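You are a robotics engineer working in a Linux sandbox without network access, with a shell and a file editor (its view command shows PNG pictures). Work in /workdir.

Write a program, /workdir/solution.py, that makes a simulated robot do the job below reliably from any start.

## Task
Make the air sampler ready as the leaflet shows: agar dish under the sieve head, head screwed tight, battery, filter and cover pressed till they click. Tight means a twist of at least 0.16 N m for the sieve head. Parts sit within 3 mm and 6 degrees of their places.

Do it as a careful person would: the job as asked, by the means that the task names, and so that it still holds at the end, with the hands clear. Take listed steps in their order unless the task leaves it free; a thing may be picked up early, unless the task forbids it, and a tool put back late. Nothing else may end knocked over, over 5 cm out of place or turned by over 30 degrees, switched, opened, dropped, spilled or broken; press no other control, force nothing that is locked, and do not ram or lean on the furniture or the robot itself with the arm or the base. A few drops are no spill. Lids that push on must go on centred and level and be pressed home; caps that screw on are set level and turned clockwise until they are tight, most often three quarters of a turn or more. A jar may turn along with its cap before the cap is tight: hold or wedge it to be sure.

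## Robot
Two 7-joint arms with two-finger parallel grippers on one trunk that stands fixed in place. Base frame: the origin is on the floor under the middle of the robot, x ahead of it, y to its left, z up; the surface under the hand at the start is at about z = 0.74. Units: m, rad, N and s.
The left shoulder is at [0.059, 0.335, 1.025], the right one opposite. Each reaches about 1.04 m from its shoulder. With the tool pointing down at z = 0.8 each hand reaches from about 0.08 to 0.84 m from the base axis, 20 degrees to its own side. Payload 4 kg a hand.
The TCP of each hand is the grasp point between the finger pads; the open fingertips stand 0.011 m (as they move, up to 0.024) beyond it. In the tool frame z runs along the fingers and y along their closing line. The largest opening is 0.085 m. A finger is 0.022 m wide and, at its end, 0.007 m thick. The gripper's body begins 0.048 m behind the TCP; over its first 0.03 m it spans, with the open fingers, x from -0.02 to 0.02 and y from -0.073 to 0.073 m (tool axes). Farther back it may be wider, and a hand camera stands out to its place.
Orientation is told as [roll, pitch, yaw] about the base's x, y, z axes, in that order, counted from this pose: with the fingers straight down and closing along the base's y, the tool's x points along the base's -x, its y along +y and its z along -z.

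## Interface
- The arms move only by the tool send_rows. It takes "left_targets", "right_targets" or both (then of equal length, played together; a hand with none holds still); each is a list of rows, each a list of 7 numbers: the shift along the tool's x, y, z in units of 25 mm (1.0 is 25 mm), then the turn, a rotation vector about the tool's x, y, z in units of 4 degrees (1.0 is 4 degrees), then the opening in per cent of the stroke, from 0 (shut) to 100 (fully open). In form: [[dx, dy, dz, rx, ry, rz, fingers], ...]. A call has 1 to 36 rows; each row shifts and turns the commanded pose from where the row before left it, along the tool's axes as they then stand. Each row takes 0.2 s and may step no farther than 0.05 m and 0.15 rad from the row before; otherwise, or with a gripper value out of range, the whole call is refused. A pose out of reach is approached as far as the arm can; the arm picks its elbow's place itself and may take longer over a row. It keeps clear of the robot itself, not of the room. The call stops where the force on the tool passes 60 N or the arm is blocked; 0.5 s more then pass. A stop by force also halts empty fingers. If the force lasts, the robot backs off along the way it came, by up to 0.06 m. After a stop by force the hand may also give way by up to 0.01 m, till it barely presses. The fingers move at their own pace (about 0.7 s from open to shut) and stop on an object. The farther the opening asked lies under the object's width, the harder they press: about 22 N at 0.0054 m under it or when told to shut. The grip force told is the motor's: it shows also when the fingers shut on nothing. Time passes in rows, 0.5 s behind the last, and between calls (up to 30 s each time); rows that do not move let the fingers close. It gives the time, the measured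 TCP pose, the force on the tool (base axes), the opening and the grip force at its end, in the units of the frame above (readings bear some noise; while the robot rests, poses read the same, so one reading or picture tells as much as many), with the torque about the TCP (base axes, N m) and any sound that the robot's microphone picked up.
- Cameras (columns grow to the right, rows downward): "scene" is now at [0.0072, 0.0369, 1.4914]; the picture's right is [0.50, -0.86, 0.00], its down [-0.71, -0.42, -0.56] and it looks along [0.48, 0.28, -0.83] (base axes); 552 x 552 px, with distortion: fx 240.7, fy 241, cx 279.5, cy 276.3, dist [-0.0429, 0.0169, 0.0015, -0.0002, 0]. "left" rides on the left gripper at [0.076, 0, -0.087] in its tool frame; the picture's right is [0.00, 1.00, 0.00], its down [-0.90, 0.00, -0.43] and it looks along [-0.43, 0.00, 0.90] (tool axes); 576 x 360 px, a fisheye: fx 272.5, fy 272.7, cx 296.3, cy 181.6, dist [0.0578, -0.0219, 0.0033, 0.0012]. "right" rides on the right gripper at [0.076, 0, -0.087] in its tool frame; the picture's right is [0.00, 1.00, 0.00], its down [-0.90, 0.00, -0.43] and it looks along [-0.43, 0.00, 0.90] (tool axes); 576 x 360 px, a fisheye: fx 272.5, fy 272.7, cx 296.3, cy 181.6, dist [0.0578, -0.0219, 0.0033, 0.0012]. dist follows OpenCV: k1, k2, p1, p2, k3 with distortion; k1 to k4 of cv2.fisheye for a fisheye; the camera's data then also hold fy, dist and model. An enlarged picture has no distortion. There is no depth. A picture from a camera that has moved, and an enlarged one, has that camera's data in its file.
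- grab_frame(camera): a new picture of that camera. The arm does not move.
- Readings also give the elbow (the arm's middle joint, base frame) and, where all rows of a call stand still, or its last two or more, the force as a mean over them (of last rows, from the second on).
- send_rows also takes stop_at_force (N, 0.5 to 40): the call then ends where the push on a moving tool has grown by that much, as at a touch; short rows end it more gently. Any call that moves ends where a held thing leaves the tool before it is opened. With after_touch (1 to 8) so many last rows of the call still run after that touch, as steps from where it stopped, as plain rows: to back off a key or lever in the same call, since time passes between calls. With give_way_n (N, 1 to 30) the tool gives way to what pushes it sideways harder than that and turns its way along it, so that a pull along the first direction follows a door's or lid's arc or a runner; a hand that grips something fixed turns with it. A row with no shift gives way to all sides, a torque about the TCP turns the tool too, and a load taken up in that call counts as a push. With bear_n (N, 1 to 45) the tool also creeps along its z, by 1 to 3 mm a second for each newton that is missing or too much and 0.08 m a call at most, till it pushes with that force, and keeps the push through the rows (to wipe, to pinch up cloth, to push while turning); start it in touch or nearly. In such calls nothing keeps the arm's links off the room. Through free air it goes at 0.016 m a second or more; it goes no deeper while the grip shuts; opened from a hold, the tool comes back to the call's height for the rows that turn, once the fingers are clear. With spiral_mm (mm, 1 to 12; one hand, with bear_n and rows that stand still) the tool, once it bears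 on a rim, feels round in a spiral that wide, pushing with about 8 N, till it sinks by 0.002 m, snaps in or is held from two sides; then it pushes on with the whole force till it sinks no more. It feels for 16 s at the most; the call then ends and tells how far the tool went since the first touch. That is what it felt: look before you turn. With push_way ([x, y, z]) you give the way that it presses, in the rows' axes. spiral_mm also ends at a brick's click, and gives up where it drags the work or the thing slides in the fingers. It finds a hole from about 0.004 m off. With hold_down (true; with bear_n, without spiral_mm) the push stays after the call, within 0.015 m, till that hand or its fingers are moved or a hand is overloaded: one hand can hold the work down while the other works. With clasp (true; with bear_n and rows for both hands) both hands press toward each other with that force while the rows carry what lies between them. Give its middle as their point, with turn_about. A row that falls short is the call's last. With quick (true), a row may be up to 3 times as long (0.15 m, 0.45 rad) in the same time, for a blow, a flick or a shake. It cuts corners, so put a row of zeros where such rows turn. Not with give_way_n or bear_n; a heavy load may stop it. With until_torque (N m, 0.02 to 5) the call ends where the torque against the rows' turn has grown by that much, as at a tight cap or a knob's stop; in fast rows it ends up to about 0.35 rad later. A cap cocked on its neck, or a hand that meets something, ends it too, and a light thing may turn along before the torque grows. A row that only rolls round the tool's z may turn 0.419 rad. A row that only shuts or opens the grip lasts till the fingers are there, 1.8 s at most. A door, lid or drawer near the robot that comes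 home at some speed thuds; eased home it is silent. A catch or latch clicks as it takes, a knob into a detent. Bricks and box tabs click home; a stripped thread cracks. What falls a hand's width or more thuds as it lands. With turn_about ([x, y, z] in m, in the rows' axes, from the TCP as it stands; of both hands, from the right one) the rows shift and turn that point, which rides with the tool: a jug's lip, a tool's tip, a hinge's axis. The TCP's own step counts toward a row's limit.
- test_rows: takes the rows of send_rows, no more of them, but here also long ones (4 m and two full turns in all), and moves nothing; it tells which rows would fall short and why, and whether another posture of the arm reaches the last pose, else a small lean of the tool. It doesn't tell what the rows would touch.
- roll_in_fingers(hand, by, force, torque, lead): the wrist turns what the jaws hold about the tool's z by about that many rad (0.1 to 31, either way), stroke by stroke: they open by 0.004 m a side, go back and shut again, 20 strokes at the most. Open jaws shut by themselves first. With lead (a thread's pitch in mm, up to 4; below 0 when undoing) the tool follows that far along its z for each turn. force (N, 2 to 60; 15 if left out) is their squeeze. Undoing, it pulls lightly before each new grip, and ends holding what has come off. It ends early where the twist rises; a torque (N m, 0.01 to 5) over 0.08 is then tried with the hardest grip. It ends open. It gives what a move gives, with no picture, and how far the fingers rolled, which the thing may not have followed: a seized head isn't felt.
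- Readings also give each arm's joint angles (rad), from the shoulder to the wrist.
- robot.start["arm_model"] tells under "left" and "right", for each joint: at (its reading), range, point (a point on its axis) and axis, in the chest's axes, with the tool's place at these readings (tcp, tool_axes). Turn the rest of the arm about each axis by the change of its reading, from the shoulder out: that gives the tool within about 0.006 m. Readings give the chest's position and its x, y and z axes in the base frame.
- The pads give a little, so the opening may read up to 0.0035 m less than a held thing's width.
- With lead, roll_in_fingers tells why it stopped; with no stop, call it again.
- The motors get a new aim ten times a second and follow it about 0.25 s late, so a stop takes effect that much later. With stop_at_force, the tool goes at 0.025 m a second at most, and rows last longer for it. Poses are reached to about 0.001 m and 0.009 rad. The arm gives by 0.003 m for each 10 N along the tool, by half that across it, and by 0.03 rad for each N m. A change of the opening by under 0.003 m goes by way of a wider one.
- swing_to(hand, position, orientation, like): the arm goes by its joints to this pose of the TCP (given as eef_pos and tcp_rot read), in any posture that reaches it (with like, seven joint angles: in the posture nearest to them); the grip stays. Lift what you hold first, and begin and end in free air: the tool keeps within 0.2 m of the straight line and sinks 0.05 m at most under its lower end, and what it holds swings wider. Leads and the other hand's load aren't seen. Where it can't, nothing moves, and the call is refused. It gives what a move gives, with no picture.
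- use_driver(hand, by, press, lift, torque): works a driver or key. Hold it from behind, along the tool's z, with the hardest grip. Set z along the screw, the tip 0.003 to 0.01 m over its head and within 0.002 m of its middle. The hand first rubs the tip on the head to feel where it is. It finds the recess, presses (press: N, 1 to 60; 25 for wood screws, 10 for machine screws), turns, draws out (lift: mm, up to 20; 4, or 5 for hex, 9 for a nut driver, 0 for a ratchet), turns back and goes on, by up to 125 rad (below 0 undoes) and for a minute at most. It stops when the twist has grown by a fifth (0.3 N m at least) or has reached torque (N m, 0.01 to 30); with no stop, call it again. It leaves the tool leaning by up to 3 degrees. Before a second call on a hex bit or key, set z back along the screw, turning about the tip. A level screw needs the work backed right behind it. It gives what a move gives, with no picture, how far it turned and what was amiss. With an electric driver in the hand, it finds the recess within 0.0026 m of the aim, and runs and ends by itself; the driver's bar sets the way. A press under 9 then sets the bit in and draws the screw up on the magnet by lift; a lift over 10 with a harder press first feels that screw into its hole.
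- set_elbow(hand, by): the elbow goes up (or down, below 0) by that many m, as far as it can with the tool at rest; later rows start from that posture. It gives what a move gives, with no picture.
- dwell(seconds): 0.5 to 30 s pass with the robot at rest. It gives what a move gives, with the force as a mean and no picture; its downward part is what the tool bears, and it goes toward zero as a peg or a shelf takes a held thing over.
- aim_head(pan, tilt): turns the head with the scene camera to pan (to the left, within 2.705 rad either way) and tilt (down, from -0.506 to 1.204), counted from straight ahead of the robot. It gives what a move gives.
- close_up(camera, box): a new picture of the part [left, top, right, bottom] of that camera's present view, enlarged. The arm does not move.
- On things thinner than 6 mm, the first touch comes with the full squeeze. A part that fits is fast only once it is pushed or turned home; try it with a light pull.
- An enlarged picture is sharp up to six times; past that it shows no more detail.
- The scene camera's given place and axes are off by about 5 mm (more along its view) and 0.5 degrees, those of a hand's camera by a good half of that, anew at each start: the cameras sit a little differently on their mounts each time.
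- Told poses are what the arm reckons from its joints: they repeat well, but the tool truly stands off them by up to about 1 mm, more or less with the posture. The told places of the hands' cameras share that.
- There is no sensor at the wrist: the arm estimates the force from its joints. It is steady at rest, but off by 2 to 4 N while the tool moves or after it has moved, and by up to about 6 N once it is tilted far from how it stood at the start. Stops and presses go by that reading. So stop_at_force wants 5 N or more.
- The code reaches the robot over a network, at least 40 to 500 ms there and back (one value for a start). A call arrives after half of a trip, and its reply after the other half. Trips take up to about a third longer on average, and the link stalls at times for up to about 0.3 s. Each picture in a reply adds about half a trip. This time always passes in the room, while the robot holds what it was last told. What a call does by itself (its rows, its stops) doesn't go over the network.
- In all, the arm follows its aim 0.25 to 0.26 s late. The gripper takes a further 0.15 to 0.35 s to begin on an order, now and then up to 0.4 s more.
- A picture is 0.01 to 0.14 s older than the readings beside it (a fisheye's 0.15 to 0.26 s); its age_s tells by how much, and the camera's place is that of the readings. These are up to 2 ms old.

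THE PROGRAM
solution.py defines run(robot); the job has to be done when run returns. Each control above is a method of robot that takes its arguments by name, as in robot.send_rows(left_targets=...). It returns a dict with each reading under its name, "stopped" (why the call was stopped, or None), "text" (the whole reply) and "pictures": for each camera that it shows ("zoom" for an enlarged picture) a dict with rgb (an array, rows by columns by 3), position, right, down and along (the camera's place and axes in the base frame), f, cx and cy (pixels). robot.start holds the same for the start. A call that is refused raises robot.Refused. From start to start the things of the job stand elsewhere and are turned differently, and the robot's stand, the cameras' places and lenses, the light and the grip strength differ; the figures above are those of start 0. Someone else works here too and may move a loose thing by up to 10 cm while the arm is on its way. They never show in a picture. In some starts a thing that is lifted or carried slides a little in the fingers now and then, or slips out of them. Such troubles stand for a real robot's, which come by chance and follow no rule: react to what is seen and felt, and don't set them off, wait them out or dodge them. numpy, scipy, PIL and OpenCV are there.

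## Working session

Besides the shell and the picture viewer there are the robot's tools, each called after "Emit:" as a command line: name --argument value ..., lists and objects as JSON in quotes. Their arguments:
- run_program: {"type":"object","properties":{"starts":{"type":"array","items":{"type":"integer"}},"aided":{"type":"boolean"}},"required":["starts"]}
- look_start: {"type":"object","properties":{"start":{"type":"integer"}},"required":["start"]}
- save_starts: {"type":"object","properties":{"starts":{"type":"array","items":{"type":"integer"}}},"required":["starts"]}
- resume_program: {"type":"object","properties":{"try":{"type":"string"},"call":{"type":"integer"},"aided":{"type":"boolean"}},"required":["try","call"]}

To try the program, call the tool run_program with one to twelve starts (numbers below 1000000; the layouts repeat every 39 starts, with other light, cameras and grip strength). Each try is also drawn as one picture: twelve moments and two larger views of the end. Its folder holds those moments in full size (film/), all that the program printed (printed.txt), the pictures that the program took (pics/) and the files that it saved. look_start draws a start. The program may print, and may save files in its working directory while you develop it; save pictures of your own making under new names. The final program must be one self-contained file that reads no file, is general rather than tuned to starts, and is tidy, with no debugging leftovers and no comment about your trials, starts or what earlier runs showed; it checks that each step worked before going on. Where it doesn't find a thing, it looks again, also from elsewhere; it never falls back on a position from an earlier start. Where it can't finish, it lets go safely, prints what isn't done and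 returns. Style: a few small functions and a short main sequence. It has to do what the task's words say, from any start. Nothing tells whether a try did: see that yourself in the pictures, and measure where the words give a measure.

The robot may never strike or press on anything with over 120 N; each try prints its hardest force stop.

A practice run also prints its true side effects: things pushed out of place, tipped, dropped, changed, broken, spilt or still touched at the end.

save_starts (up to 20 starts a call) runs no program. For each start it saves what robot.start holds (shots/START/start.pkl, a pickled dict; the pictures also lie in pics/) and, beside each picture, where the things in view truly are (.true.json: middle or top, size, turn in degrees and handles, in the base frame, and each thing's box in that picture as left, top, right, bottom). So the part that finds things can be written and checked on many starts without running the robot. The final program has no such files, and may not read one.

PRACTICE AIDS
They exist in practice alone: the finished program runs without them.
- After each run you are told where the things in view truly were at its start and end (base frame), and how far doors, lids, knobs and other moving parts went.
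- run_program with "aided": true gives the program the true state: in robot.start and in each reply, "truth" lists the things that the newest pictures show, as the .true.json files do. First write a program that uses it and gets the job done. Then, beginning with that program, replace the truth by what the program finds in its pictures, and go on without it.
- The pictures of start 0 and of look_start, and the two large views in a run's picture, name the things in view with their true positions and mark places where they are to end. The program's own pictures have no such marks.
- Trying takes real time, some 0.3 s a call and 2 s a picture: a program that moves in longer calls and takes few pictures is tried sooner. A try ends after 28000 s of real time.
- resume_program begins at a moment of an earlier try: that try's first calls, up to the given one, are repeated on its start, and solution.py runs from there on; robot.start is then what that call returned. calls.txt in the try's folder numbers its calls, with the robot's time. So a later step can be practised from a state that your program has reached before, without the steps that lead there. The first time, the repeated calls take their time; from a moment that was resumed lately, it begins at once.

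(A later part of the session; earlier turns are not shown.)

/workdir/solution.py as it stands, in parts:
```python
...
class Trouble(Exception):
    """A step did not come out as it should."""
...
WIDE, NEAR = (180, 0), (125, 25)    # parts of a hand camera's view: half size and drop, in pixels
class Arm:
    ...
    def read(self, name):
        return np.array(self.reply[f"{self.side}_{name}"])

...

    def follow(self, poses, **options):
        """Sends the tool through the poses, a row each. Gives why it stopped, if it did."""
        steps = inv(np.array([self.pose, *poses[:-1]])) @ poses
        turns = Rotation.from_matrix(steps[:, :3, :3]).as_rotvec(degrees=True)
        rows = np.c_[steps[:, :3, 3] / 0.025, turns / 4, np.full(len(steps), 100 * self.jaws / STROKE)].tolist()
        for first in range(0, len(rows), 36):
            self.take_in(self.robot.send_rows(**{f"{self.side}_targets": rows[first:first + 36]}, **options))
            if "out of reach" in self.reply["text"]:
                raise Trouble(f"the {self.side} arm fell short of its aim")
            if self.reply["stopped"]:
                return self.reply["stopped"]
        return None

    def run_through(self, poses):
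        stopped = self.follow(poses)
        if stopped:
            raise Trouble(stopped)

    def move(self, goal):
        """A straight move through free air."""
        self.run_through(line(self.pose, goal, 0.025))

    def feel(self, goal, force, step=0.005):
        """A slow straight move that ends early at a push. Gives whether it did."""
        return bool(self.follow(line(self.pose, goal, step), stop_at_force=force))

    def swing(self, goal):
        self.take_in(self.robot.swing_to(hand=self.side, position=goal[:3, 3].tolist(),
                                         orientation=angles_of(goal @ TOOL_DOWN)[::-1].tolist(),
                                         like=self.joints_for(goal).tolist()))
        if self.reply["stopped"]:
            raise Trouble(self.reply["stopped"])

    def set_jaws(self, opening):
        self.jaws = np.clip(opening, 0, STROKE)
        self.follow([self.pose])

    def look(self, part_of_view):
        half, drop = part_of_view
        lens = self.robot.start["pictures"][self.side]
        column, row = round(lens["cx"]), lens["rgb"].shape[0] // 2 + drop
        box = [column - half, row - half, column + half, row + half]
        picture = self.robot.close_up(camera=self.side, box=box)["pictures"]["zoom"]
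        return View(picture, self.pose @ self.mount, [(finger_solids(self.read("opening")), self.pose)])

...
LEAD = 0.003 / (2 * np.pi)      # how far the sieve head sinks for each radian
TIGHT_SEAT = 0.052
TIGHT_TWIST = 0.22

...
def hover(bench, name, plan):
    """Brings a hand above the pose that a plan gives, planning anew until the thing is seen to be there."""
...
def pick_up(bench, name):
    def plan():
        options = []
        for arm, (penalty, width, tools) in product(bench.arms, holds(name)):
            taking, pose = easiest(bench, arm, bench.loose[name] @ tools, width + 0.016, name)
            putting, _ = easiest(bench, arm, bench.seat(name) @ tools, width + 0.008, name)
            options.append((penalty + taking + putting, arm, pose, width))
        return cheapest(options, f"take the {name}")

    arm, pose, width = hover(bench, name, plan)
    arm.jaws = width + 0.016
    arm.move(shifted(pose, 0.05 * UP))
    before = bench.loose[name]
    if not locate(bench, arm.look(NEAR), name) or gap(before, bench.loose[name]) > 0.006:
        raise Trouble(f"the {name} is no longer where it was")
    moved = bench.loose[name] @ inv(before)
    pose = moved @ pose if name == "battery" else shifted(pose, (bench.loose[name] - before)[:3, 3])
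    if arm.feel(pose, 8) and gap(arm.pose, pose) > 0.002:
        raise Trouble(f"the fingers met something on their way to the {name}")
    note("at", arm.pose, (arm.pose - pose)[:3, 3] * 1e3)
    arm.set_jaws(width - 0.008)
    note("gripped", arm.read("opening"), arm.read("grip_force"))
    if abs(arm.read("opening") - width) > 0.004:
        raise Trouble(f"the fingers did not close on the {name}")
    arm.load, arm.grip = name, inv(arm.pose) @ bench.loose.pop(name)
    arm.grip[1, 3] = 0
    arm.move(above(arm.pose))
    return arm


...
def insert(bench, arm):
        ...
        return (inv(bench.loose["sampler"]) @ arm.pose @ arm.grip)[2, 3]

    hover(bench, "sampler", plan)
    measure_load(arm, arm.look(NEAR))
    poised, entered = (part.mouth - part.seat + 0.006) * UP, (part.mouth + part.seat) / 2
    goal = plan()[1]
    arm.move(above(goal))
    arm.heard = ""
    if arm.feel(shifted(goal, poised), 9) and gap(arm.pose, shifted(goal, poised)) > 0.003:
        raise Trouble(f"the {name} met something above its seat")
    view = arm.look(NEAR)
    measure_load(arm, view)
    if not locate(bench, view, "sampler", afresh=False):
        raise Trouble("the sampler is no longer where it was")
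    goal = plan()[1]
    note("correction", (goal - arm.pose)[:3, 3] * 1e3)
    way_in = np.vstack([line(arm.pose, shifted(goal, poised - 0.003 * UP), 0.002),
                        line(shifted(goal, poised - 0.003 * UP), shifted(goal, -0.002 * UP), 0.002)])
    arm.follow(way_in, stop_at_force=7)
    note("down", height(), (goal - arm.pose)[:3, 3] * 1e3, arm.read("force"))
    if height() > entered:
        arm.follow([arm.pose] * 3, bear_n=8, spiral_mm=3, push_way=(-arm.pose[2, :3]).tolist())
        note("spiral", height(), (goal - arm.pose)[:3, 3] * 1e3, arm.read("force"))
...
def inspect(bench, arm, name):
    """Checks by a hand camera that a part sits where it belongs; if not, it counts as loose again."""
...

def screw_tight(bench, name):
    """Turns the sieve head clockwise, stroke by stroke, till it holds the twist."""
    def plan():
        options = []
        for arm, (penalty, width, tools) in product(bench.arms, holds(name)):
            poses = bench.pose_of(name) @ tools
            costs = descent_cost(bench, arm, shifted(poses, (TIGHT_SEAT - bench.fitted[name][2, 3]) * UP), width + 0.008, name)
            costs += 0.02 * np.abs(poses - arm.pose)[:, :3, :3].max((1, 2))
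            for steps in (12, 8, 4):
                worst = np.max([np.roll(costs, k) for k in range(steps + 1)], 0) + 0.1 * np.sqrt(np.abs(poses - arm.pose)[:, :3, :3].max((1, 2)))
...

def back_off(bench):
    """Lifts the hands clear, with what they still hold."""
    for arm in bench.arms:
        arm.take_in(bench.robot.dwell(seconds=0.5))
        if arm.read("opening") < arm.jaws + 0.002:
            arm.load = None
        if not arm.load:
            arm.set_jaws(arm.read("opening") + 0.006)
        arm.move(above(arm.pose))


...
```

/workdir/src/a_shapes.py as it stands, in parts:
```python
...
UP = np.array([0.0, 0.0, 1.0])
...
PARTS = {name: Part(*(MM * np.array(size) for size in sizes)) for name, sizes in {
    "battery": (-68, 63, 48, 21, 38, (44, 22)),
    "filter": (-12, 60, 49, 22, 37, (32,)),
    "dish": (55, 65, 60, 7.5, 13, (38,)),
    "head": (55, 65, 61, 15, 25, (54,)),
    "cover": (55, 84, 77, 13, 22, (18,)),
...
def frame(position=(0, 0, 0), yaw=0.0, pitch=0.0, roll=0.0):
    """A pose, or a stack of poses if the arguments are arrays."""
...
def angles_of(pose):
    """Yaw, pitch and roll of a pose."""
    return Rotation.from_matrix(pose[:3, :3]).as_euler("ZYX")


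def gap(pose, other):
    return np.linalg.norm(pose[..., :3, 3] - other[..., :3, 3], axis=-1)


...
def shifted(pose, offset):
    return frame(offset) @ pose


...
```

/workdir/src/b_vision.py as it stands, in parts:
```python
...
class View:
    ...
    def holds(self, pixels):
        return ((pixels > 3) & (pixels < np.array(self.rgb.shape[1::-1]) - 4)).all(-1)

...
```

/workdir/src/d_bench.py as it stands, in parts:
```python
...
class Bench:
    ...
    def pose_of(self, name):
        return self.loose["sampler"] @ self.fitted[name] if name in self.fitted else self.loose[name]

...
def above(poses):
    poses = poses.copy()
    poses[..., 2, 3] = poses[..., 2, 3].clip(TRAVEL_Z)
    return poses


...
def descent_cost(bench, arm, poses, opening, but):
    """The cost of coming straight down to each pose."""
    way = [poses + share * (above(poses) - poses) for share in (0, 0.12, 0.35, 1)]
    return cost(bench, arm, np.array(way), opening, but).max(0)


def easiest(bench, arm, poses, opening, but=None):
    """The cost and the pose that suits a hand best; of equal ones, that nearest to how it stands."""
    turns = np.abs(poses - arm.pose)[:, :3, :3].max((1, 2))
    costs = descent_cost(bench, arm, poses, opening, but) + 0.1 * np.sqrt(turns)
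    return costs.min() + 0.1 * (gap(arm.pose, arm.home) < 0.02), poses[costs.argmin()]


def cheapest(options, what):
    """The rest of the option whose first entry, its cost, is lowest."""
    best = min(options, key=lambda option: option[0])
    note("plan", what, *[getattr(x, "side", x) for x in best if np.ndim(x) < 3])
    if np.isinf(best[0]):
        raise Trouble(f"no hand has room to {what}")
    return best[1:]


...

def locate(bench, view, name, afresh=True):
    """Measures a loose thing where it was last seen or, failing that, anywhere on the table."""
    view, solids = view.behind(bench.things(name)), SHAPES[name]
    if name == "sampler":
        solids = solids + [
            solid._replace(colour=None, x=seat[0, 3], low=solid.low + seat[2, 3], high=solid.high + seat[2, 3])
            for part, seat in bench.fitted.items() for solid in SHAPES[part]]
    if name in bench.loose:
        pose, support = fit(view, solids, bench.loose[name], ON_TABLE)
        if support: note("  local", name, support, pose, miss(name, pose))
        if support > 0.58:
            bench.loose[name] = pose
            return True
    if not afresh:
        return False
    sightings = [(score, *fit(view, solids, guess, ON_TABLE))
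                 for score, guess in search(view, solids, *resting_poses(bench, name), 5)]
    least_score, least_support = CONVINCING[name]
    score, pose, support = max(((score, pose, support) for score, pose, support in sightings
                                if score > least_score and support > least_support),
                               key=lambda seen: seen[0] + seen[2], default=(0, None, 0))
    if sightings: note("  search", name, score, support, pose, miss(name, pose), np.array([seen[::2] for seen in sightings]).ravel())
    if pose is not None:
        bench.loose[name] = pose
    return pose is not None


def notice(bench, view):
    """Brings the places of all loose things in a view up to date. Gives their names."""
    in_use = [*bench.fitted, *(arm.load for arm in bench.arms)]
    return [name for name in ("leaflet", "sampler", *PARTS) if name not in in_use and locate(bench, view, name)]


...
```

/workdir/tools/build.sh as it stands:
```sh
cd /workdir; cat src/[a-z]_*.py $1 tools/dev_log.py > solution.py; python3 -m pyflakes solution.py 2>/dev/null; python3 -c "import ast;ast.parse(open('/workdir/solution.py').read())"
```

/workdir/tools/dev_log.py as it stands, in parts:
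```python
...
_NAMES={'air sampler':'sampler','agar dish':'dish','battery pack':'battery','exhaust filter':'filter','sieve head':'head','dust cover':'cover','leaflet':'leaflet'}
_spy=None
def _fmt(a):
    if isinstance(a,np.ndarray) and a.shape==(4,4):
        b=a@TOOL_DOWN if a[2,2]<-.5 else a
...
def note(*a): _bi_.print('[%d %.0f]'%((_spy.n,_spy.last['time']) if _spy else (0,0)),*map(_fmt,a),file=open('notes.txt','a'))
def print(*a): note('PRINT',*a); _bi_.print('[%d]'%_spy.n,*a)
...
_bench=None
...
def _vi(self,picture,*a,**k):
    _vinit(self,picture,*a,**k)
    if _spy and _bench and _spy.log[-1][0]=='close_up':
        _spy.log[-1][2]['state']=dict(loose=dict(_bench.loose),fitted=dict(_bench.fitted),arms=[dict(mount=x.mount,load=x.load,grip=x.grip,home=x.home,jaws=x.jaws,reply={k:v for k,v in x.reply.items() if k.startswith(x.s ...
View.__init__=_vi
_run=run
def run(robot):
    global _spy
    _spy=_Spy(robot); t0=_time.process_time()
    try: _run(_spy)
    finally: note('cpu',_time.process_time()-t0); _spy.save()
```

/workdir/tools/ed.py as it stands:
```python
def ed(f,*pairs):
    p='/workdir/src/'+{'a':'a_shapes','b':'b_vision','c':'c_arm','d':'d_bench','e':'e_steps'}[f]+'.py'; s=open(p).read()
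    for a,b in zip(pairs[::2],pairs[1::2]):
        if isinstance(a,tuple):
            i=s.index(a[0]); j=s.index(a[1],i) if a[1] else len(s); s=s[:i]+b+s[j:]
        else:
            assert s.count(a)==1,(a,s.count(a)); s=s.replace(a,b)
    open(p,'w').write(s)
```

```bash
cd /workdir && cat > tmp/e1.py <<'EOF'
import sys; sys.path.insert(0,'tools')
from ed import ed
ed('c','''    def follow(self, poses, **options):
        """Sends the tool through the poses, a row each. Gives why it stopped, if it did."""
        steps = inv(np.array([self.pose, *poses[:-1]])) @ poses
''','''    def follow(self, poses, start=None, **options):
        """Sends the tool through the poses, a row each. Gives why it stopped, if it did."""
        steps = inv(np.array([self.pose if start is None else start, *poses[:-1]])) @ poses
''',
'''    def run_through(self, poses):
        stopped = self.follow(poses)
''','''    def run_through(self, poses, start=None):
        stopped = self.follow(poses, start)
''',
'''    def swing(self, goal):
''','''    def approach(self, goal):
        """A slow straight move on which nothing should be touched."""
        if self.feel(goal, 8) and gap(self.pose, goal) > 0.002:
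            raise Trouble(f"the {self.side} hand met something on its way")

    def swing(self, goal):
''',
'''    def look(self, part_of_view):
''','''    def close_on(self, width, squeeze):
        self.set_jaws(width - squeeze)
        note("gripped", self.read("opening"), self.read("grip_force"))
        if abs(self.read("opening") - width) > 0.004:
            raise Trouble(f"the {self.side} fingers did not close on the part")

    def look(self, part_of_view):
''')
ed('e',('''    if arm.feel(pose, 8) and gap(arm.pose, pose) > 0.002:''','''    arm.load, arm.grip = name'''),
'''    arm.approach(pose)
    note("at", arm.pose, (arm.pose - pose)[:3, 3] * 1e3)
    arm.close_on(width, 0.008)
''',
('''    if arm.feel(shifted(goal, poised), 9)''','''    view = arm.look(NEAR)
    measure_load'''),'''    arm.approach(shifted(goal, poised))
''',
('def screw_tight','def back_off'),'''def twist_head(bench, arm, hold, angle, **options):
    """One stroke from a hold in the head's frame: grip, turn clockwise, let go and turn back.

    Gives whether the turn was cut short, and the twist that the head held at its end.
    """
    def turned(angle, sink):
        share = np.linspace(0, 1, int(abs(angle) / 0.14) + 2)
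        return bench.pose_of("head") @ frame(-sink * share[:, None] * UP, -angle * share) @ hold

    width = PARTS["head"].widths[0]
    free_height = bench.fitted["head"][2, 3] - TIGHT_SEAT
    arm.close_on(width, 0.0065)
    start, *way = turned(angle, min(angle * LEAD, free_height))
    stopped = arm.follow(way, start, **options)
    held, force = arm.read("moment")[2], arm.read("force")
    arm.set_jaws(width + 0.008)
    twist = held - arm.read("moment")[2]
    end = arm.pose if stopped else way[-1]
    angle = angles_of(start @ inv(end))[0]
    note("stroke", free_height / LEAD, angle, "twist", twist, force - arm.read("force"), arm.pose)
    bench.fitted["head"][2, 3] -= min(angle * LEAD, free_height)
    arm.run_through(turned(angle, 0)[-2::-1], end)
    return bool(stopped), twist


def screw_tight(bench):
    """Runs the sieve head down its thread, then turns it by short strokes till it holds the twist."""
    def plan():
        options, lowest = [], bench.loose["sampler"] @ frame((PARTS["head"].x, 0, TIGHT_SEAT))
        for arm, (penalty, width, tools) in product(bench.arms, holds("head")):
            costs = descent_cost(bench, arm, lowest @ tools, width + 0.008, "head")
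            for steps in (12, 8, 4):
                worst = np.max([np.roll(costs, k) for k in range(steps + 1)], 0) + detour(arm, lowest @ tools)
                hold = tools[worst.argmin()]
                options.append((penalty + worst.min() + 8 / steps, arm, bench.pose_of("head") @ hold,
                                hold, 2 * np.pi * steps / len(tools)))
        return cheapest(options, "turn the head")

    arm, start, hold, stroke = hover(bench, "sampler", plan)
    arm.jaws = PARTS["head"].widths[0] + 0.008
    arm.move(shifted(start, 0.025 * UP))
    confirm(bench, arm.look(NEAR), "sampler")
    arm.approach(bench.pose_of("head") @ hold)
    if not any(twist_head(bench, arm, hold, stroke, until_torque=0.35)[0] for _ in range(int(25 / stroke))):
        raise Trouble("the head turns without end")
    twists = [0]
    while min(twists[-2:]) < TIGHT_TWIST:
        if len(twists) > 5:
            raise Trouble("the head does not hold the twist yet")
        twists.append(twist_head(bench, arm, hold, 0.17)[1])
    bench.fitted["head"][2, 3] = TIGHT_SEAT
    arm.move(above(arm.pose))
    inspect(bench, arm, "head")


''','        screw_tight(bench, name)\n','        screw_tight(bench)\n',
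'TIGHT_TWIST = 0.22','TIGHT_TWIST = 0.2',
'''    if not locate(bench, view, "sampler", afresh=False):
        raise Trouble("the sampler is no longer where it was")
''','''    confirm(bench, view, "sampler")
''',
'''    if not locate(bench, arm.look(NEAR), name) or gap(before, bench.loose[name]) > 0.006:
        raise Trouble(f"the {name} is no longer where it was")
''','''    confirm(bench, arm.look(NEAR), name)
''')
ed('d','''def notice(bench, view):''','''def confirm(bench, view, name):
    """Measures a thing once more, just before the hand gets to it."""
    before = bench.loose[name]
    if not locate(bench, view, name) or gap(before, bench.loose[name]) > 0.006:
        raise Trouble(f"the {name} is no longer where it was")


def notice(bench, view):''',
'def locate(bench, view, name, afresh=True):','def locate(bench, view, name):',
'''    if not afresh:
        return False
''','',
('def easiest','def cheapest'),'''def detour(arm, poses):
    """A small cost that favours the hand that is out already, turned as it is."""
    return 0.1 * np.sqrt(np.abs(poses - arm.pose)[:, :3, :3].max((1, 2))) + 0.1 * (gap(arm.pose, arm.home) < 0.02)


def easiest(bench, arm, poses, opening, but=None):
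    """The cost and the pose that suits a hand best."""
    costs = descent_cost(bench, arm, poses, opening, but) + detour(arm, poses)
    return costs.min(), poses[costs.argmin()]


''')
p='tools/dev_log.py'; s=open(p).read()
s=s.replace("            s.n+=1\n","            s.n+=1\n            if s.n>_LIMIT: raise SystemError('dev call limit')\n")
s=s.replace("_spy=None\n","_spy=None\n_LIMIT=globals().get('_LIMIT',260)\n",1)
s=s.replace("fitted=dict(_bench.fitted),","fitted={k:v.copy() for k,v in _bench.fitted.items()},clicked=set(_bench.clicked),")
s=s.replace("    try: _run(_spy)\n","    try: _run(_spy)\n    except SystemError as e: print(e)\n")
open(p,'w').write(s)
EOF
python3 tmp/e1.py && cat > tmp/x.py <<'EOF'

_troubles=[]
def persevere(step, bench, *details):
    for attempt in range(3):
        try:
            if attempt:
                back_off(bench)
            step(bench, *details)
            return True
        except (Trouble, bench.robot.Refused) as trouble:
            print("Trouble:", trouble)
    raise SystemError('gave up')
EOF
sh tools/build.sh tmp/x.py
```

```text
(no output)
```

Emit:
run_program --starts '[2,3,5,7,8,9,10,11]' --aided true

```text
start 2: the program ran to its end; ended at 120 s after 71 calls; force stops 0; side effects: none; picture: runs/012_start2/film.png
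truly, at the start (base frame, m): air sampler middle [0.407, 0.376, 0.772], turned 29.0 degrees; agar dish middle [0.35, 0.198, 0.747], turned 79.0 degrees; battery pack middle [0.336, 0.593, 0.765], turned -126.0 degrees; exhaust filter middle [0.481, 0.567, 0.764], turned -127.0 degrees; sieve head middle [0.449, 0.226, 0.756], turned -88.0 degrees; dust cover middle [0.379, 0.112, 0.753], turned 35.0 degrees; leaflet middle [0.609, 0.367, 0.887], turned -91.0 degrees
truly, at the end (base frame, m): air sampler middle [0.407, 0.376, 0.772], turned 29.0 degrees; agar dish middle [0.35, 0.198, 0.747], turned 79.0 degrees; battery pack middle [0.348, 0.343, 0.814], turned -151.0 degrees; exhaust filter middle [0.398, 0.582, 0.756], turned -101.0 degrees; sieve head middle [0.449, 0.226, 0.756], turned -88.0 degrees; dust cover middle [0.379, 0.112, 0.753], turned 35.0 degrees; leaflet middle [0.609, 0.367, 0.887], turned -91.0 degrees
truly, parts that move: sample box right back ear turns from 90 (shut) to 0 (open) degrees: 0 at the start, 0 to 0 on the way, 0 at the end
[37] Trouble: the filter is no longer where it was
[54] Trouble: the filter is nowhere to be seen
[71] Trouble: the filter is nowhere to be seen
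[71] gave up

start 3: the program ran to its end; ended at 374 s after 215 calls; force stops 0; side effects: none; picture: runs/012_start3/film.png
truly, at the start (base frame, m): air sampler middle [0.345, 0.317, 0.772], turned -32.0 degrees; agar dish middle [0.434, 0.185, 0.747], turned 82.0 degrees; battery pack middle [0.306, 0.491, 0.765], turned -122.0 degrees; exhaust filter middle [0.289, 0.554, 0.764], turned 172.0 degrees; sieve head middle [0.319, 0.096, 0.756], turned 141.0 degrees; dust cover middle [0.442, 0.089, 0.753], turned 60.0 degrees; leaflet middle [0.549, 0.395, 0.887], turned -88.0 degrees
truly, at the end (base frame, m): air sampler middle [0.345, 0.317, 0.772], turned -32.0 degrees; agar dish middle [0.392, 0.288, 0.807], turned 84.0 degrees; battery pack middle [0.287, 0.353, 0.813], turned 149.0 degrees; exhaust filter middle [0.335, 0.324, 0.814], turned 171.0 degrees; sieve head middle [0.392, 0.288, 0.808], turned 138.0 degrees; dust cover middle [0.442, 0.089, 0.753], turned 60.0 degrees; leaflet middle [0.549, 0.395, 0.887], turned -88.0 degrees
[145] Trouble: the head does not hold the twist yet
[180] Trouble: the head does not hold the twist yet
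[215] Trouble: the head does not hold the twist yet
[215] gave up

start 5: the program ran to its end; ended at 212 s after 105 calls; force stops 0; side effects: sampler head is still touched; picture: runs/012_start5/film.png
truly, at the start (base frame, m): air sampler middle [0.409, 0.281, 0.772], turned 87.0 degrees; agar dish middle [0.349, 0.074, 0.747], turned -4.0 degrees; battery pack middle [0.522, 0.55, 0.765], turned 163.0 degrees; exhaust filter middle [0.405, 0.448, 0.764], turned -88.0 degrees; sieve head middle [0.518, 0.233, 0.756], turned 123.0 degrees; dust cover middle [0.486, 0.121, 0.753], turned -105.0 degrees; leaflet middle [0.663, 0.31, 0.887], turned -90.0 degrees
truly, at the end (base frame, m): air sampler middle [0.409, 0.281, 0.772], turned 87.0 degrees; agar dish middle [0.411, 0.337, 0.807], turned -7.0 degrees; battery pack middle [0.406, 0.213, 0.813], turned 87.0 degrees; exhaust filter middle [0.408, 0.269, 0.814], turned -90.0 degrees; sieve head middle [0.407, 0.226, 0.855], turned 85.0 degrees; dust cover middle [0.486, 0.121, 0.753], turned -105.0 degrees; leaflet middle [0.663, 0.31, 0.887], turned -90.0 degrees
[74] Trouble: stopped in row 6 (left hand): the held thing left the tool; the commanded pose is now the measured one
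[95] Trouble: the left hand met something on its way
[105] Trouble: the left hand met something on its way
[105] gave up

start 7: the program ran to its end; ended at 445 s after 185 calls; force stops 0; side effects: sampler cover is still touched; picture: runs/012_start7/film.png
truly, at the start (base frame, m): air sampler middle [0.597, -0.102, 0.772], turned 90.0 degrees; agar dish middle [0.384, -0.198, 0.747], turned 163.0 degrees; battery pack middle [0.703, 0.067, 0.765], turned 133.0 degrees; exhaust filter middle [0.732, 0.034, 0.764], turned -133.0 degrees; sieve head middle [0.458, -0.221, 0.756], turned 44.0 degrees; dust cover middle [0.384, -0.321, 0.753], turned -63.0 degrees; leaflet middle [0.771, -0.209, 0.887], turned -130.0 degrees
truly, at the end (base frame, m): air sampler middle [0.597, -0.102, 0.772], turned 90.0 degrees; agar dish middle [0.597, -0.047, 0.807], turned 164.0 degrees; battery pack middle [0.597, -0.17, 0.814], turned 90.0 degrees; exhaust filter middle [0.597, -0.114, 0.814], turned -142.0 degrees; sieve head middle [0.597, -0.047, 0.808], turned -4.0 degrees; dust cover middle [0.59, -0.07, 0.881], turned -64.0 degrees; leaflet middle [0.771, -0.209, 0.887], turned -130.0 degrees
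[26] Trouble: stopped in row 5 (left hand): the held thing left the tool; the commanded pose is now the measured one
[173] Trouble: the right arm fell short of its aim
[179] Trouble: the right arm fell short of its aim
[185] Trouble: the right arm fell short of its aim
[185] gave up

start 8: the program ran to its end; ended at 345 s after 160 calls; force stops 0; side effects: none; picture: runs/012_start8/film.png
truly, at the start (base frame, m): air sampler middle [0.634, -0.049, 0.772], turned -167.0 degrees; agar dish middle [0.48, -0.015, 0.747], turned 140.0 degrees; battery pack middle [0.577, 0.096, 0.765], turned 102.0 degrees; exhaust filter middle [0.791, 0.065, 0.764], turned 25.0 degrees; sieve head middle [0.547, -0.232, 0.756], turned 38.0 degrees; dust cover middle [0.381, -0.264, 0.753], turned -108.0 degrees; leaflet middle [0.759, -0.179, 0.887], turned -135.0 degrees
truly, at the end (base frame, m): air sampler middle [0.634, -0.049, 0.772], turned -167.0 degrees; agar dish middle [0.58, -0.062, 0.807], turned 143.0 degrees; battery pack middle [0.701, -0.034, 0.814], turned 12.0 degrees; exhaust filter middle [0.646, -0.046, 0.814], turned 24.0 degrees; sieve head middle [0.581, -0.061, 0.808], turned 11.0 degrees; dust cover middle [0.581, -0.061, 0.831], turned -107.0 degrees
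truly, parts that move: sample box right back ear turns from 90 (shut) to 0 (open) degrees: 0 at the start, 0 to 0 on the way, 0 at the end; sample box right side turns from 90 (shut) to 0 (open) degrees: 0 at the start, 0 to 0 on the way, 0 at the end; sample box right front ear turns from 90 (shut) to 0 (open) degrees: -0 at the start, -0 to -0 on the way, -0 at the end; sample box right lid wing turns from 90 (shut) to 0 (open) degrees: 0 at the start, 0 to 0 on the way, 0 at the end
[160] The air sampler is ready.

start 9: the program ran to its end; ended at 306 s after 155 calls; force stops 0; side effects: none; picture: runs/012_start9/film.png
truly, at the start (base frame, m): air sampler middle [0.66, 0.126, 0.772], turned 7.0 degrees; agar dish middle [0.553, 0.222, 0.747], turned -87.0 degrees; battery pack middle [0.805, 0.355, 0.765], turned 128.0 degrees; exhaust filter middle [0.761, 0.235, 0.764], turned 180.0 degrees; sieve head middle [0.544, -0.057, 0.756], turned 154.0 degrees; dust cover middle [0.47, 0.005, 0.753], turned -22.0 degrees; leaflet middle [0.759, -0.038, 0.887], turned -135.0 degrees
truly, at the end (base frame, m): air sampler middle [0.66, 0.126, 0.772], turned 7.0 degrees; agar dish middle [0.715, 0.132, 0.807], turned -90.0 degrees; battery pack middle [0.592, 0.118, 0.813], turned 7.0 degrees; exhaust filter middle [0.648, 0.124, 0.814], turned -173.0 degrees; sieve head middle [0.715, 0.132, 0.808], turned 151.0 degrees; dust cover middle [0.715, 0.132, 0.831], turned -65.0 degrees
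truly, parts that move: sample box right back ear turns from 90 (shut) to 0 (open) degrees: 0 at the start, 0 to 0 on the way, 0 at the end; sample box right lid wing turns from 90 (shut) to 0 (open) degrees: 0 at the start, 0 to 0 on the way, 0 at the end; sample box right side turns from 90 (shut) to 0 (open) degrees: 0 at the start, 0 to 0 on the way, 0 at the end
[155] The air sampler is ready.

start 10: the program ran to its end; ended at 410 s after 194 calls; force stops 0; side effects: none; picture: runs/012_start10/film.png
truly, at the start (base frame, m): air sampler middle [0.679, 0.244, 0.772], turned 26.0 degrees; agar dish middle [0.451, -0.002, 0.747], turned 136.0 degrees; battery pack middle [0.574, 0.116, 0.765], turned 41.0 degrees; exhaust filter middle [0.794, 0.068, 0.764], turned 119.0 degrees; sieve head middle [0.501, 0.098, 0.756], turned -129.0 degrees; dust cover middle [0.342, -0.135, 0.753], turned -102.0 degrees; leaflet middle [0.629, -0.127, 0.887], turned -137.0 degrees
truly, at the end (base frame, m): air sampler middle [0.679, 0.244, 0.772], turned 26.0 degrees; agar dish middle [0.729, 0.268, 0.807], turned -167.0 degrees; battery pack middle [0.617, 0.214, 0.815], turned 26.0 degrees; exhaust filter middle [0.668, 0.238, 0.814], turned 78.0 degrees; sieve head middle [0.728, 0.268, 0.808], turned -133.0 degrees; dust cover middle [0.728, 0.268, 0.831], turned -49.0 degrees; leaflet middle [0.629, -0.127, 0.887], turned -137.0 degrees
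[37] Trouble: the filter is no longer where it was
[139] Trouble: the head does not hold the twist yet
[194] The air sampler is ready.

start 11: the program ran to its end; ended at 332 s after 184 calls; force stops 0; side effects: none; picture: runs/012_start11/film.png
truly, at the start (base frame, m): air sampler middle [0.404, 0.378, 0.772], turned -69.0 degrees; agar dish middle [0.238, 0.179, 0.747], turned -61.0 degrees; battery pack middle [0.325, 0.561, 0.765], turned 125.0 degrees; exhaust filter middle [0.325, 0.678, 0.764], turned -51.0 degrees; sieve head middle [0.375, 0.212, 0.756], turned -45.0 degrees; dust cover middle [0.267, 0.08, 0.753], turned 70.0 degrees; leaflet middle [0.564, 0.36, 0.887], turned -90.0 degrees
truly, at the end (base frame, m): air sampler middle [0.404, 0.378, 0.772], turned -69.0 degrees; agar dish middle [0.423, 0.326, 0.807], turned -80.0 degrees; battery pack middle [0.38, 0.441, 0.814], turned 110.0 degrees; exhaust filter middle [0.4, 0.389, 0.814], turned -50.0 degrees; sieve head middle [0.423, 0.326, 0.808], turned -44.0 degrees; dust cover middle [0.423, 0.326, 0.831], turned 128.0 degrees; tin middle [0.128, 0.88, 0.748], turned -90.0 degrees
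truly, parts that move: sample box right lid wing turns from 90 (shut) to 0 (open) degrees: 0 at the start, 0 to 0 on the way, 0 at the end; sample box right back ear turns from 90 (shut) to 0 (open) degrees: 0 at the start, 0 to 0 on the way, 0 at the end; sample box right side turns from 90 (shut) to 0 (open) degrees: 0 at the start, 0 to 0 on the way, 0 at the end
[91] Trouble: the sampler is no longer where it was
[156] Trouble: stopped in row 7 (left hand): the held thing left the tool; the commanded pose is now the measured one
[184] The air sampler is ready.
```

```bash
cd /workdir; for s in 3 7 8 9 10 11; do echo "== $s"; grep "stroke\|until_torque" runs/012_start$s/notes.txt | cut -c1-130; grep gripped runs/012_start$s/notes.txt | sed -n '1,5p' | tr '\n' ' '; done
```

```text
== 3
[92 161] stroke 18.85 2.094 twist 0.05 [-2.3 -1.   2.9] <391.0 288.3 836.3 | 87.9 -0.1 0.1>
[96 171] stroke 16.76 2.094 twist 0.03 [-2.7 -2.   1. ] <391.8 289.0 834.4 | 88.1 0.0 -0.1>
[100 182] stroke 14.66 2.094 twist 0.02 [-2.5 -2.   0.1] <391.5 288.7 832.8 | 88.2 0.1 -0.3>
[104 194] stroke 12.57 2.094 twist 0.11 [-2.5 -2.2  3.2] <391.1 288.6 831.7 | 88.2 0.0 0.0>
[108 205] stroke 10.47 2.094 twist 0.02 [-1.9 -1.2  3.8] <391.0 288.2 830.4 | 87.9 0.4 0.3>
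[112 216] stroke 8.378 2.094 twist -0.02 [-1.6 -0.7  3.8] <391.0 288.5 828.8 | 87.9 0.1 0.0>
[116 229] stroke 6.283 2.094 twist -0.05 [-2.7 -3.1  0.4] <391.8 288.6 826.9 | 88.3 0.0 -0.3>
[120 240] stroke 4.189 2.094 twist 0.03 [-1.7 -1.3  3.4] <391.0 288.3 825.3 | 88.0 0.3 0.1>
[123 250]    .. send_rows {'until_torque': 0.35} stopped in row 15 (left hand): the torque grew by the amount asked; the commanded
[124 251] stroke 2.094 1.949 twist -0.2 [-1.5  0.1 -0.3] <391.3 288.8 823.8 | 96.6 0.1 0.0>
[128 259] stroke 0.1454 0.17 twist 0.4 [-1.9 -3.1  0.7] <390.7 288.7 827.9 | -161.3 -0.2 0.1>
[132 265] stroke 0 0.17 twist 0.09 [0.3 0.1 0.1] <390.6 289.0 827.8 | -161.1 -0.2 -0.0>
[136 271] stroke 0 0.17 twist 0.09 [-0.4 -0.3  0.3] <390.8 289.0 828.0 | -161.1 -0.2 -0.0>
[140 276] stroke 0 0.17 twist 0.02 [-1.5 -0.5  0.6] <390.5 288.8 827.9 | -161.4 -0.1 -0.0>
[144 282] stroke 0 0.17 twist 0.08 [ 0.9 -0.9  0.1] <390.8 289.0 827.8 | -161.5 -0.1 0.0>
[158 299]    .. send_rows {'until_torque': 0.35} stopped in row 2 (left hand): the torque grew by the amount asked; the commanded 
[159 300] stroke 0 0.02273 twist -0.06 [0.4 0.5 0.5] <391.3 288.9 827.9 | -153.0 0.2 -0.2>
[163 306] stroke 0 0.17 twist 0.29 [-0.2 -0.7  0.8] <391.1 289.1 828.4 | -161.2 0.1 0.2>
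[167 312] stroke 0 0.17 twist 0.02 [0.7 0.5 2.3] <391.2 289.0 828.2 | -161.2 0.1 0.1>
[171 317] stroke 0 0.17 twist 0.06 [0.  0.6 0.1] <391.0 288.8 827.9 | -161.3 0.2 0.0>
[175 323] stroke 0 0.17 twist 0.11 [ 0.3 -0.5  0.2] <391.4 289.0 828.3 | -161.2 0.3 0.0>
[179 328] stroke 0 0.17 twist 0.16 [-0.4  0.4  0. ] <391.6 289.2 827.2 | -161.1 0.3 -0.1>
[193 345]    .. send_rows {'until_torque': 0.35} stopped in row 2 (left hand): the torque grew by the amount asked; the commanded 
[194 346] stroke 0 0.01165 twist -0.23 [0.1 0.5 0.2] <390.7 288.9 828.3 | -152.4 0.4 0.1>
[198 352] stroke 0 0.17 twist 0.27 [0.7 0.4 0.7] <390.9 288.7 828.2 | -161.5 0.4 0.1>
[202 357] stroke 0 0.17 twist 0.12 [ 0.3 -0.3  0.1] <391.0 288.8 828.3 | -161.4 0.4 0.1>
[206 362] stroke 0 0.17 twist 0.1 [0.3 0.  0.5] <391.1 288.8 828.2 | -161.5 0.4 0.0>
[210 367] stroke 0 0.17 twist 0.06 [-0.2  0.4  0. ] <391.1 289.1 828.4 | -161.4 0.4 -0.0>
[214 373] stroke 0 0.17 twist 0.06 [ 0.  -0.8 -0.1] <391.4 289.0 827.4 | -161.7 0.4 -0.0>
[21 46] gripped 0.044 30.4 [39 77] gripped 0.0316 30.5 [56 104] gripped 0.0376 29.7 [73 129] gripped 0.0544 29.5 [90 155] gripped 0.0548 29.7 == 7
[120 282] stroke 18.85 2.094 twist 0.01 [ 3.7 -1.9  0.5] <598.4 -46.7 836.1 | 31.7 0.0 -0.3>
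[124 294] stroke 16.76 2.094 twist 0.03 [5.5 1.7 0.2] <598.2 -46.3 834.5 | 31.5 -0.2 -0.4>
[128 307] stroke 14.66 2.094 twist 0.1 [ 2.8  1.5 -0.5] <597.9 -46.6 833.0 | 31.3 0.1 -0.5>
[132 319] stroke 12.57 2.094 twist 0.01 [ 6.6  0.8 -0.2] <598.7 -46.3 831.3 | 31.4 0.3 -0.1>
[136 332] stroke 10.47 2.094 twist 0.03 [ 5.2 -0.1  0.6] <598.3 -46.3 829.6 | 31.3 0.0 -0.2>
[140 344] stroke 8.378 2.094 twist 0.05 [4.4 0.2 1.2] <598.7 -46.0 828.2 | 31.5 0.2 -0.1>
[144 355] stroke 6.283 2.094 twist 0.02 [ 2.6  2.2 -0.3] <598.3 -46.3 826.6 | 31.4 0.1 -0.2>
[148 368] stroke 4.189 2.094 twist 0 [4.3 1.1 1.6] <598.4 -46.2 825.4 | 31.5 0.1 -0.2>
[151 380]    .. send_rows {'until_torque': 0.35} stopped in row 15 (left hand): the torque grew by the amount asked; the commanded
[152 381] stroke 2.094 1.935 twist -0.22 [0.7 2.8 1.5] <598.5 -46.1 824.2 | 40.6 0.2 -0.1>
[156 389] stroke 0.159 0.17 twist 0.23 [-0.3  2.1  1. ] <595.8 -46.9 828.0 | 141.7 0.2 0.2>
[160 395] stroke 0 0.17 twist 0.53 [ 1.9  0.6 -2.7] <595.8 -46.9 827.7 | 141.7 0.3 0.1>
[25 80] gripped 0.0441 26.6 [43 120] gripped 0.0441 25.9 [61 154] gripped 0.0312 20.3 [79 186] gripped 0.0369 19.6 [98 229] gripped 0.0547 33.9 == 8
[99 210] stroke 18.85 2.094 twist 0.06 [-1.9 -0.7  3.4] <580.3 -60.8 835.1 | 133.0 0.2 0.1>
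[103 221] stroke 16.76 2.094 twist 0.03 [ 1.3 -0.5  4.5] <580.4 -60.8 834.4 | 132.7 0.2 0.0>
[107 232] stroke 14.66 2.094 twist -0.25 [0.6 2.2 2.5] <580.4 -61.1 832.2 | 133.1 0.1 0.2>
[111 242] stroke 12.57 2.094 twist 0.03 [-0.5  0.   1.8] <580.4 -60.8 830.9 | 133.1 0.2 0.1>
[115 252] stroke 10.47 2.094 twist 0.07 [0.6 0.5 4.1] <580.2 -60.6 829.4 | 132.8 0.2 0.1>
[119 264] stroke 8.378 2.094 twist -0.01 [0.2 0.3 0.1] <580.3 -60.6 828.5 | 133.0 0.1 0.2>
[123 274] stroke 6.283 2.094 twist 0.04 [ 0.8 -2.9  2.8] <580.5 -60.9 826.3 | 133.1 0.2 0.1>
[127 284] stroke 4.189 2.094 twist 0.01 [0.2 0.7 3.4] <580.3 -60.9 824.9 | 132.8 0.4 -0.2>
[130 293]    .. send_rows {'until_torque': 0.35} stopped in row 15 (right hand): the torque grew by the amount asked; the commande
[131 295] stroke 2.095 2.081 twist 0.03 [-0.2  0.3  0.3] <580.4 -60.9 824.3 | 133.8 0.1 0.2>
[135 302] stroke 0.01374 0.17 twist 0.61 [ 1.1 -0.8  0.7] <580.1 -60.9 828.5 | -116.8 0.3 0.1>
[139 308] stroke 0 0.17 twist 0.45 [ 0.2 -0.3  1.5] <580.3 -60.5 828.5 | -117.0 0.2 -0.1>
[23 67] gripped 0.044 34.2 [44 117] gripped 0.0316 23.1 [61 143] gripped 0.0372 30.4 [80 182] gripped 0.0544 38.3 [97 205] gripped 0.0547 26.4 == 9
[93 170] stroke 18.85 2.094 twist -0.04 [-0.1 -0.1  0.5] <714.6 132.3 836.2 | 126.8 0.1 -0.2>
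[97 181] stroke 16.76 2.094 twist 0.05 [ 0.  -0.2  1.3] <714.8 132.4 834.5 | 126.5 0.0 0.0>
[101 191] stroke 14.66 2.094 twist 0.02 [0.1 0.4 2.9] <714.7 132.2 832.5 | 126.8 0.1 0.0>
[105 203] stroke 12.57 2.094 twist 0.09 [0.5 0.1 2.2] <714.7 132.5 830.8 | 126.5 -0.1 0.0>
[109 213] stroke 10.47 2.094 twist 0.02 [ 0.7 -0.2  3.3] <714.5 132.0 829.2 | 126.6 0.1 -0.2>
[113 224] stroke 8.378 2.094 twist 0.03 [-1.   1.5  3.2] <714.9 131.5 827.8 | 126.5 0.0 0.0>
[117 234] stroke 6.283 2.094 twist 0.04 [0.1 0.1 3.2] <714.5 132.4 826.7 | 126.6 0.1 0.1>
[121 245] stroke 4.189 2.094 twist 0.03 [-1.9  1.5  2. ] <714.8 131.7 824.8 | 126.6 0.0 0.1>
[124 255]    .. send_rows {'until_torque': 0.35} stopped in row 14 (left hand): the torque grew by the amount asked; the commanded
[125 257] stroke 2.095 1.821 twist -0.18 [ 0.4 -0.3  0.9] <714.5 132.4 824.3 | 142.6 0.1 0.1>
[129 264] stroke 0.2739 0.17 twist 0.28 [ 0.2 -0.6 -0.2] <714.8 132.4 828.9 | -123.1 0.3 0.2>
[133 269] stroke 0.1039 0.17 twist 0.35 [ 0.1 -0.7  0. ] <714.9 132.6 829.3 | -122.9 0.3 0.1>
[21 53] gripped 0.022 34.7 [39 84] gripped 0.0312 34.0 [57 112] gripped 0.0376 33.9 [74 137] gripped 0.0548 34.4 [91 164] gripped 0.0548 33.6 == 10
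[102 210] stroke 18.85 2.094 twist -0.02 [-4.6 -0.6  1.9] <728.3 266.6 836.2 | 145.9 -0.1 0.0>
[106 222] stroke 16.76 2.094 twist 0.01 [ 0.1 -3.8  3.8] <729.2 267.4 833.9 | 145.8 -0.2 0.4>
[110 234] stroke 14.66 2.094 twist 0.02 [ 0.  -1.6  3.3] <729.0 268.0 832.4 | 145.6 0.0 0.0>
[114 245] stroke 12.57 2.094 twist 0.38 [-1.9 -1.3 -0.5] <728.7 267.8 831.0 | 145.7 0.2 0.2>
[117 256]    .. send_rows {'until_torque': 0.35} stopped in row 12 (left hand): the torque grew by the amount asked; the commanded
[118 257] stroke 10.47 1.557 twist 0 [-0.6 -0.1  0.5] <728.2 266.7 830.8 | 176.6 -0.3 0.0>
[122 265] stroke 8.915 0.17 twist -0.04 [-1.7  1.3  0. ] <729.2 267.9 832.3 | -103.9 -0.2 0.1>
[126 271] stroke 8.745 0.17 twist 0.05 [-2.7 -1.3  0.4] <729.3 268.1 831.8 | -103.7 -0.3 -0.1>
[130 278] stroke 8.575 0.17 twist -0.02 [-1.  -1.1 -0.2] <729.5 267.8 832.8 | -103.9 -0.1 0.1>
[134 284] stroke 8.405 0.17 twist -0.11 [-3.2  1.1  1.2] <729.0 267.6 832.0 | -103.7 -0.1 -0.1>
[138 290] stroke 8.235 0.17 twist 0.17 [-3.1  0.4  0. ] <729.2 267.3 832.4 | -104.1 -0.1 -0.2>
[153 313] stroke 8.065 2.094 twist 0.01 [-3.9  0.5  2.7] <727.6 267.3 831.2 | 145.9 0.0 0.0>
[157 326] stroke 5.97 2.094 twist 0.08 [-4.6  1.1  2.1] <727.8 267.1 829.6 | 146.2 -0.3 -0.3>
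[161 338] stroke 3.876 2.094 twist -0.02 [-3.8  1.5  1.8] <727.7 267.2 827.8 | 146.2 -0.3 -0.3>
[164 347]    .. send_rows {'until_torque': 0.35} stopped in row 13 (left hand): the torque grew by the amount asked; the commanded
[165 349] stroke 1.782 1.609 twist 0.01 [-0.6 -0.1 -0.4] <727.9 266.9 826.6 | 173.6 -0.3 -0.4>
[169 358] stroke 0.1726 0.17 twist 0.36 [-4.1 -0.8  1.7] <727.9 266.0 829.3 | -103.4 -0.2 -0.1>
[173 365] stroke 0.002616 0.17 twist 1.3 [-2.3 -1.6  0.6] <728.2 266.6 827.9 | -104.2 0.1 -0.2>
[21 51] gripped 0.044 39.2 [49 111] gripped 0.0312 38.3 [66 141] gripped 0.0376 39.2 [83 171] gripped 0.0548 39.1 [100 203] gripped 0.0548 39.1 == 11
[105 167] stroke 18.85 2.094 twist 0 [-3.   2.8 -0.2] <422.6 324.1 837.4 | 50.8 -7.9 -0.5>
[109 177] stroke 16.76 2.094 twist -0.11 [-3.8  1.1  2.3] <422.9 324.4 836.0 | 50.7 -8.1 -0.2>
[113 188] stroke 14.66 2.094 twist 0.13 [-2.   2.8  3.5] <422.5 324.2 834.2 | 50.8 -7.9 -0.6>
[117 198] stroke 12.57 2.094 twist 0.07 [-2.4 -1.   2.5] <421.4 324.4 833.7 | 50.3 -8.1 -0.1>
[121 209] stroke 10.47 2.094 twist 0.21 [0.7 1.7 4. ] <422.3 323.7 831.5 | 50.5 -8.2 -0.6>
[125 220] stroke 8.378 2.094 twist 0 [-2.2  2.   3.5] <422.6 324.0 829.4 | 50.5 -8.0 -0.2>
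[129 230] stroke 6.283 2.094 twist 0.07 [-2.   0.8  3.8] <421.2 324.2 829.2 | 50.7 -8.0 0.0>
[133 241] stroke 4.189 2.094 twist 0.03 [-3.2  1.4  3. ] <421.1 324.0 827.8 | 50.4 -8.1 -0.2>
[136 250]    .. send_rows {'until_torque': 0.35} stopped in row 15 (left hand): the torque grew by the amount asked; the commanded
[137 252] stroke 2.095 2.077 twist 0.01 [-0.3  1.1 -0.5] <421.3 324.1 826.0 | 51.5 -8.0 -0.3>
[141 259] stroke 0.01792 0.17 twist 0.44 [-1.4  0.1  0.4] <424.5 325.6 829.2 | 160.3 -7.6 0.0>
[145 264] stroke 0 0.17 twist 0.57 [ 0.6 -0.1  0.9] <424.8 325.6 829.5 | 160.5 -7.7 -0.2>
[22 46] gripped 0.044 31.0 [40 73] gripped 0.0311 31.2 [57 103] gripped 0.0381 31.8 [76 129] gripped 0.0548 31.2 [103 162] gripped 0.054 31.0 
```

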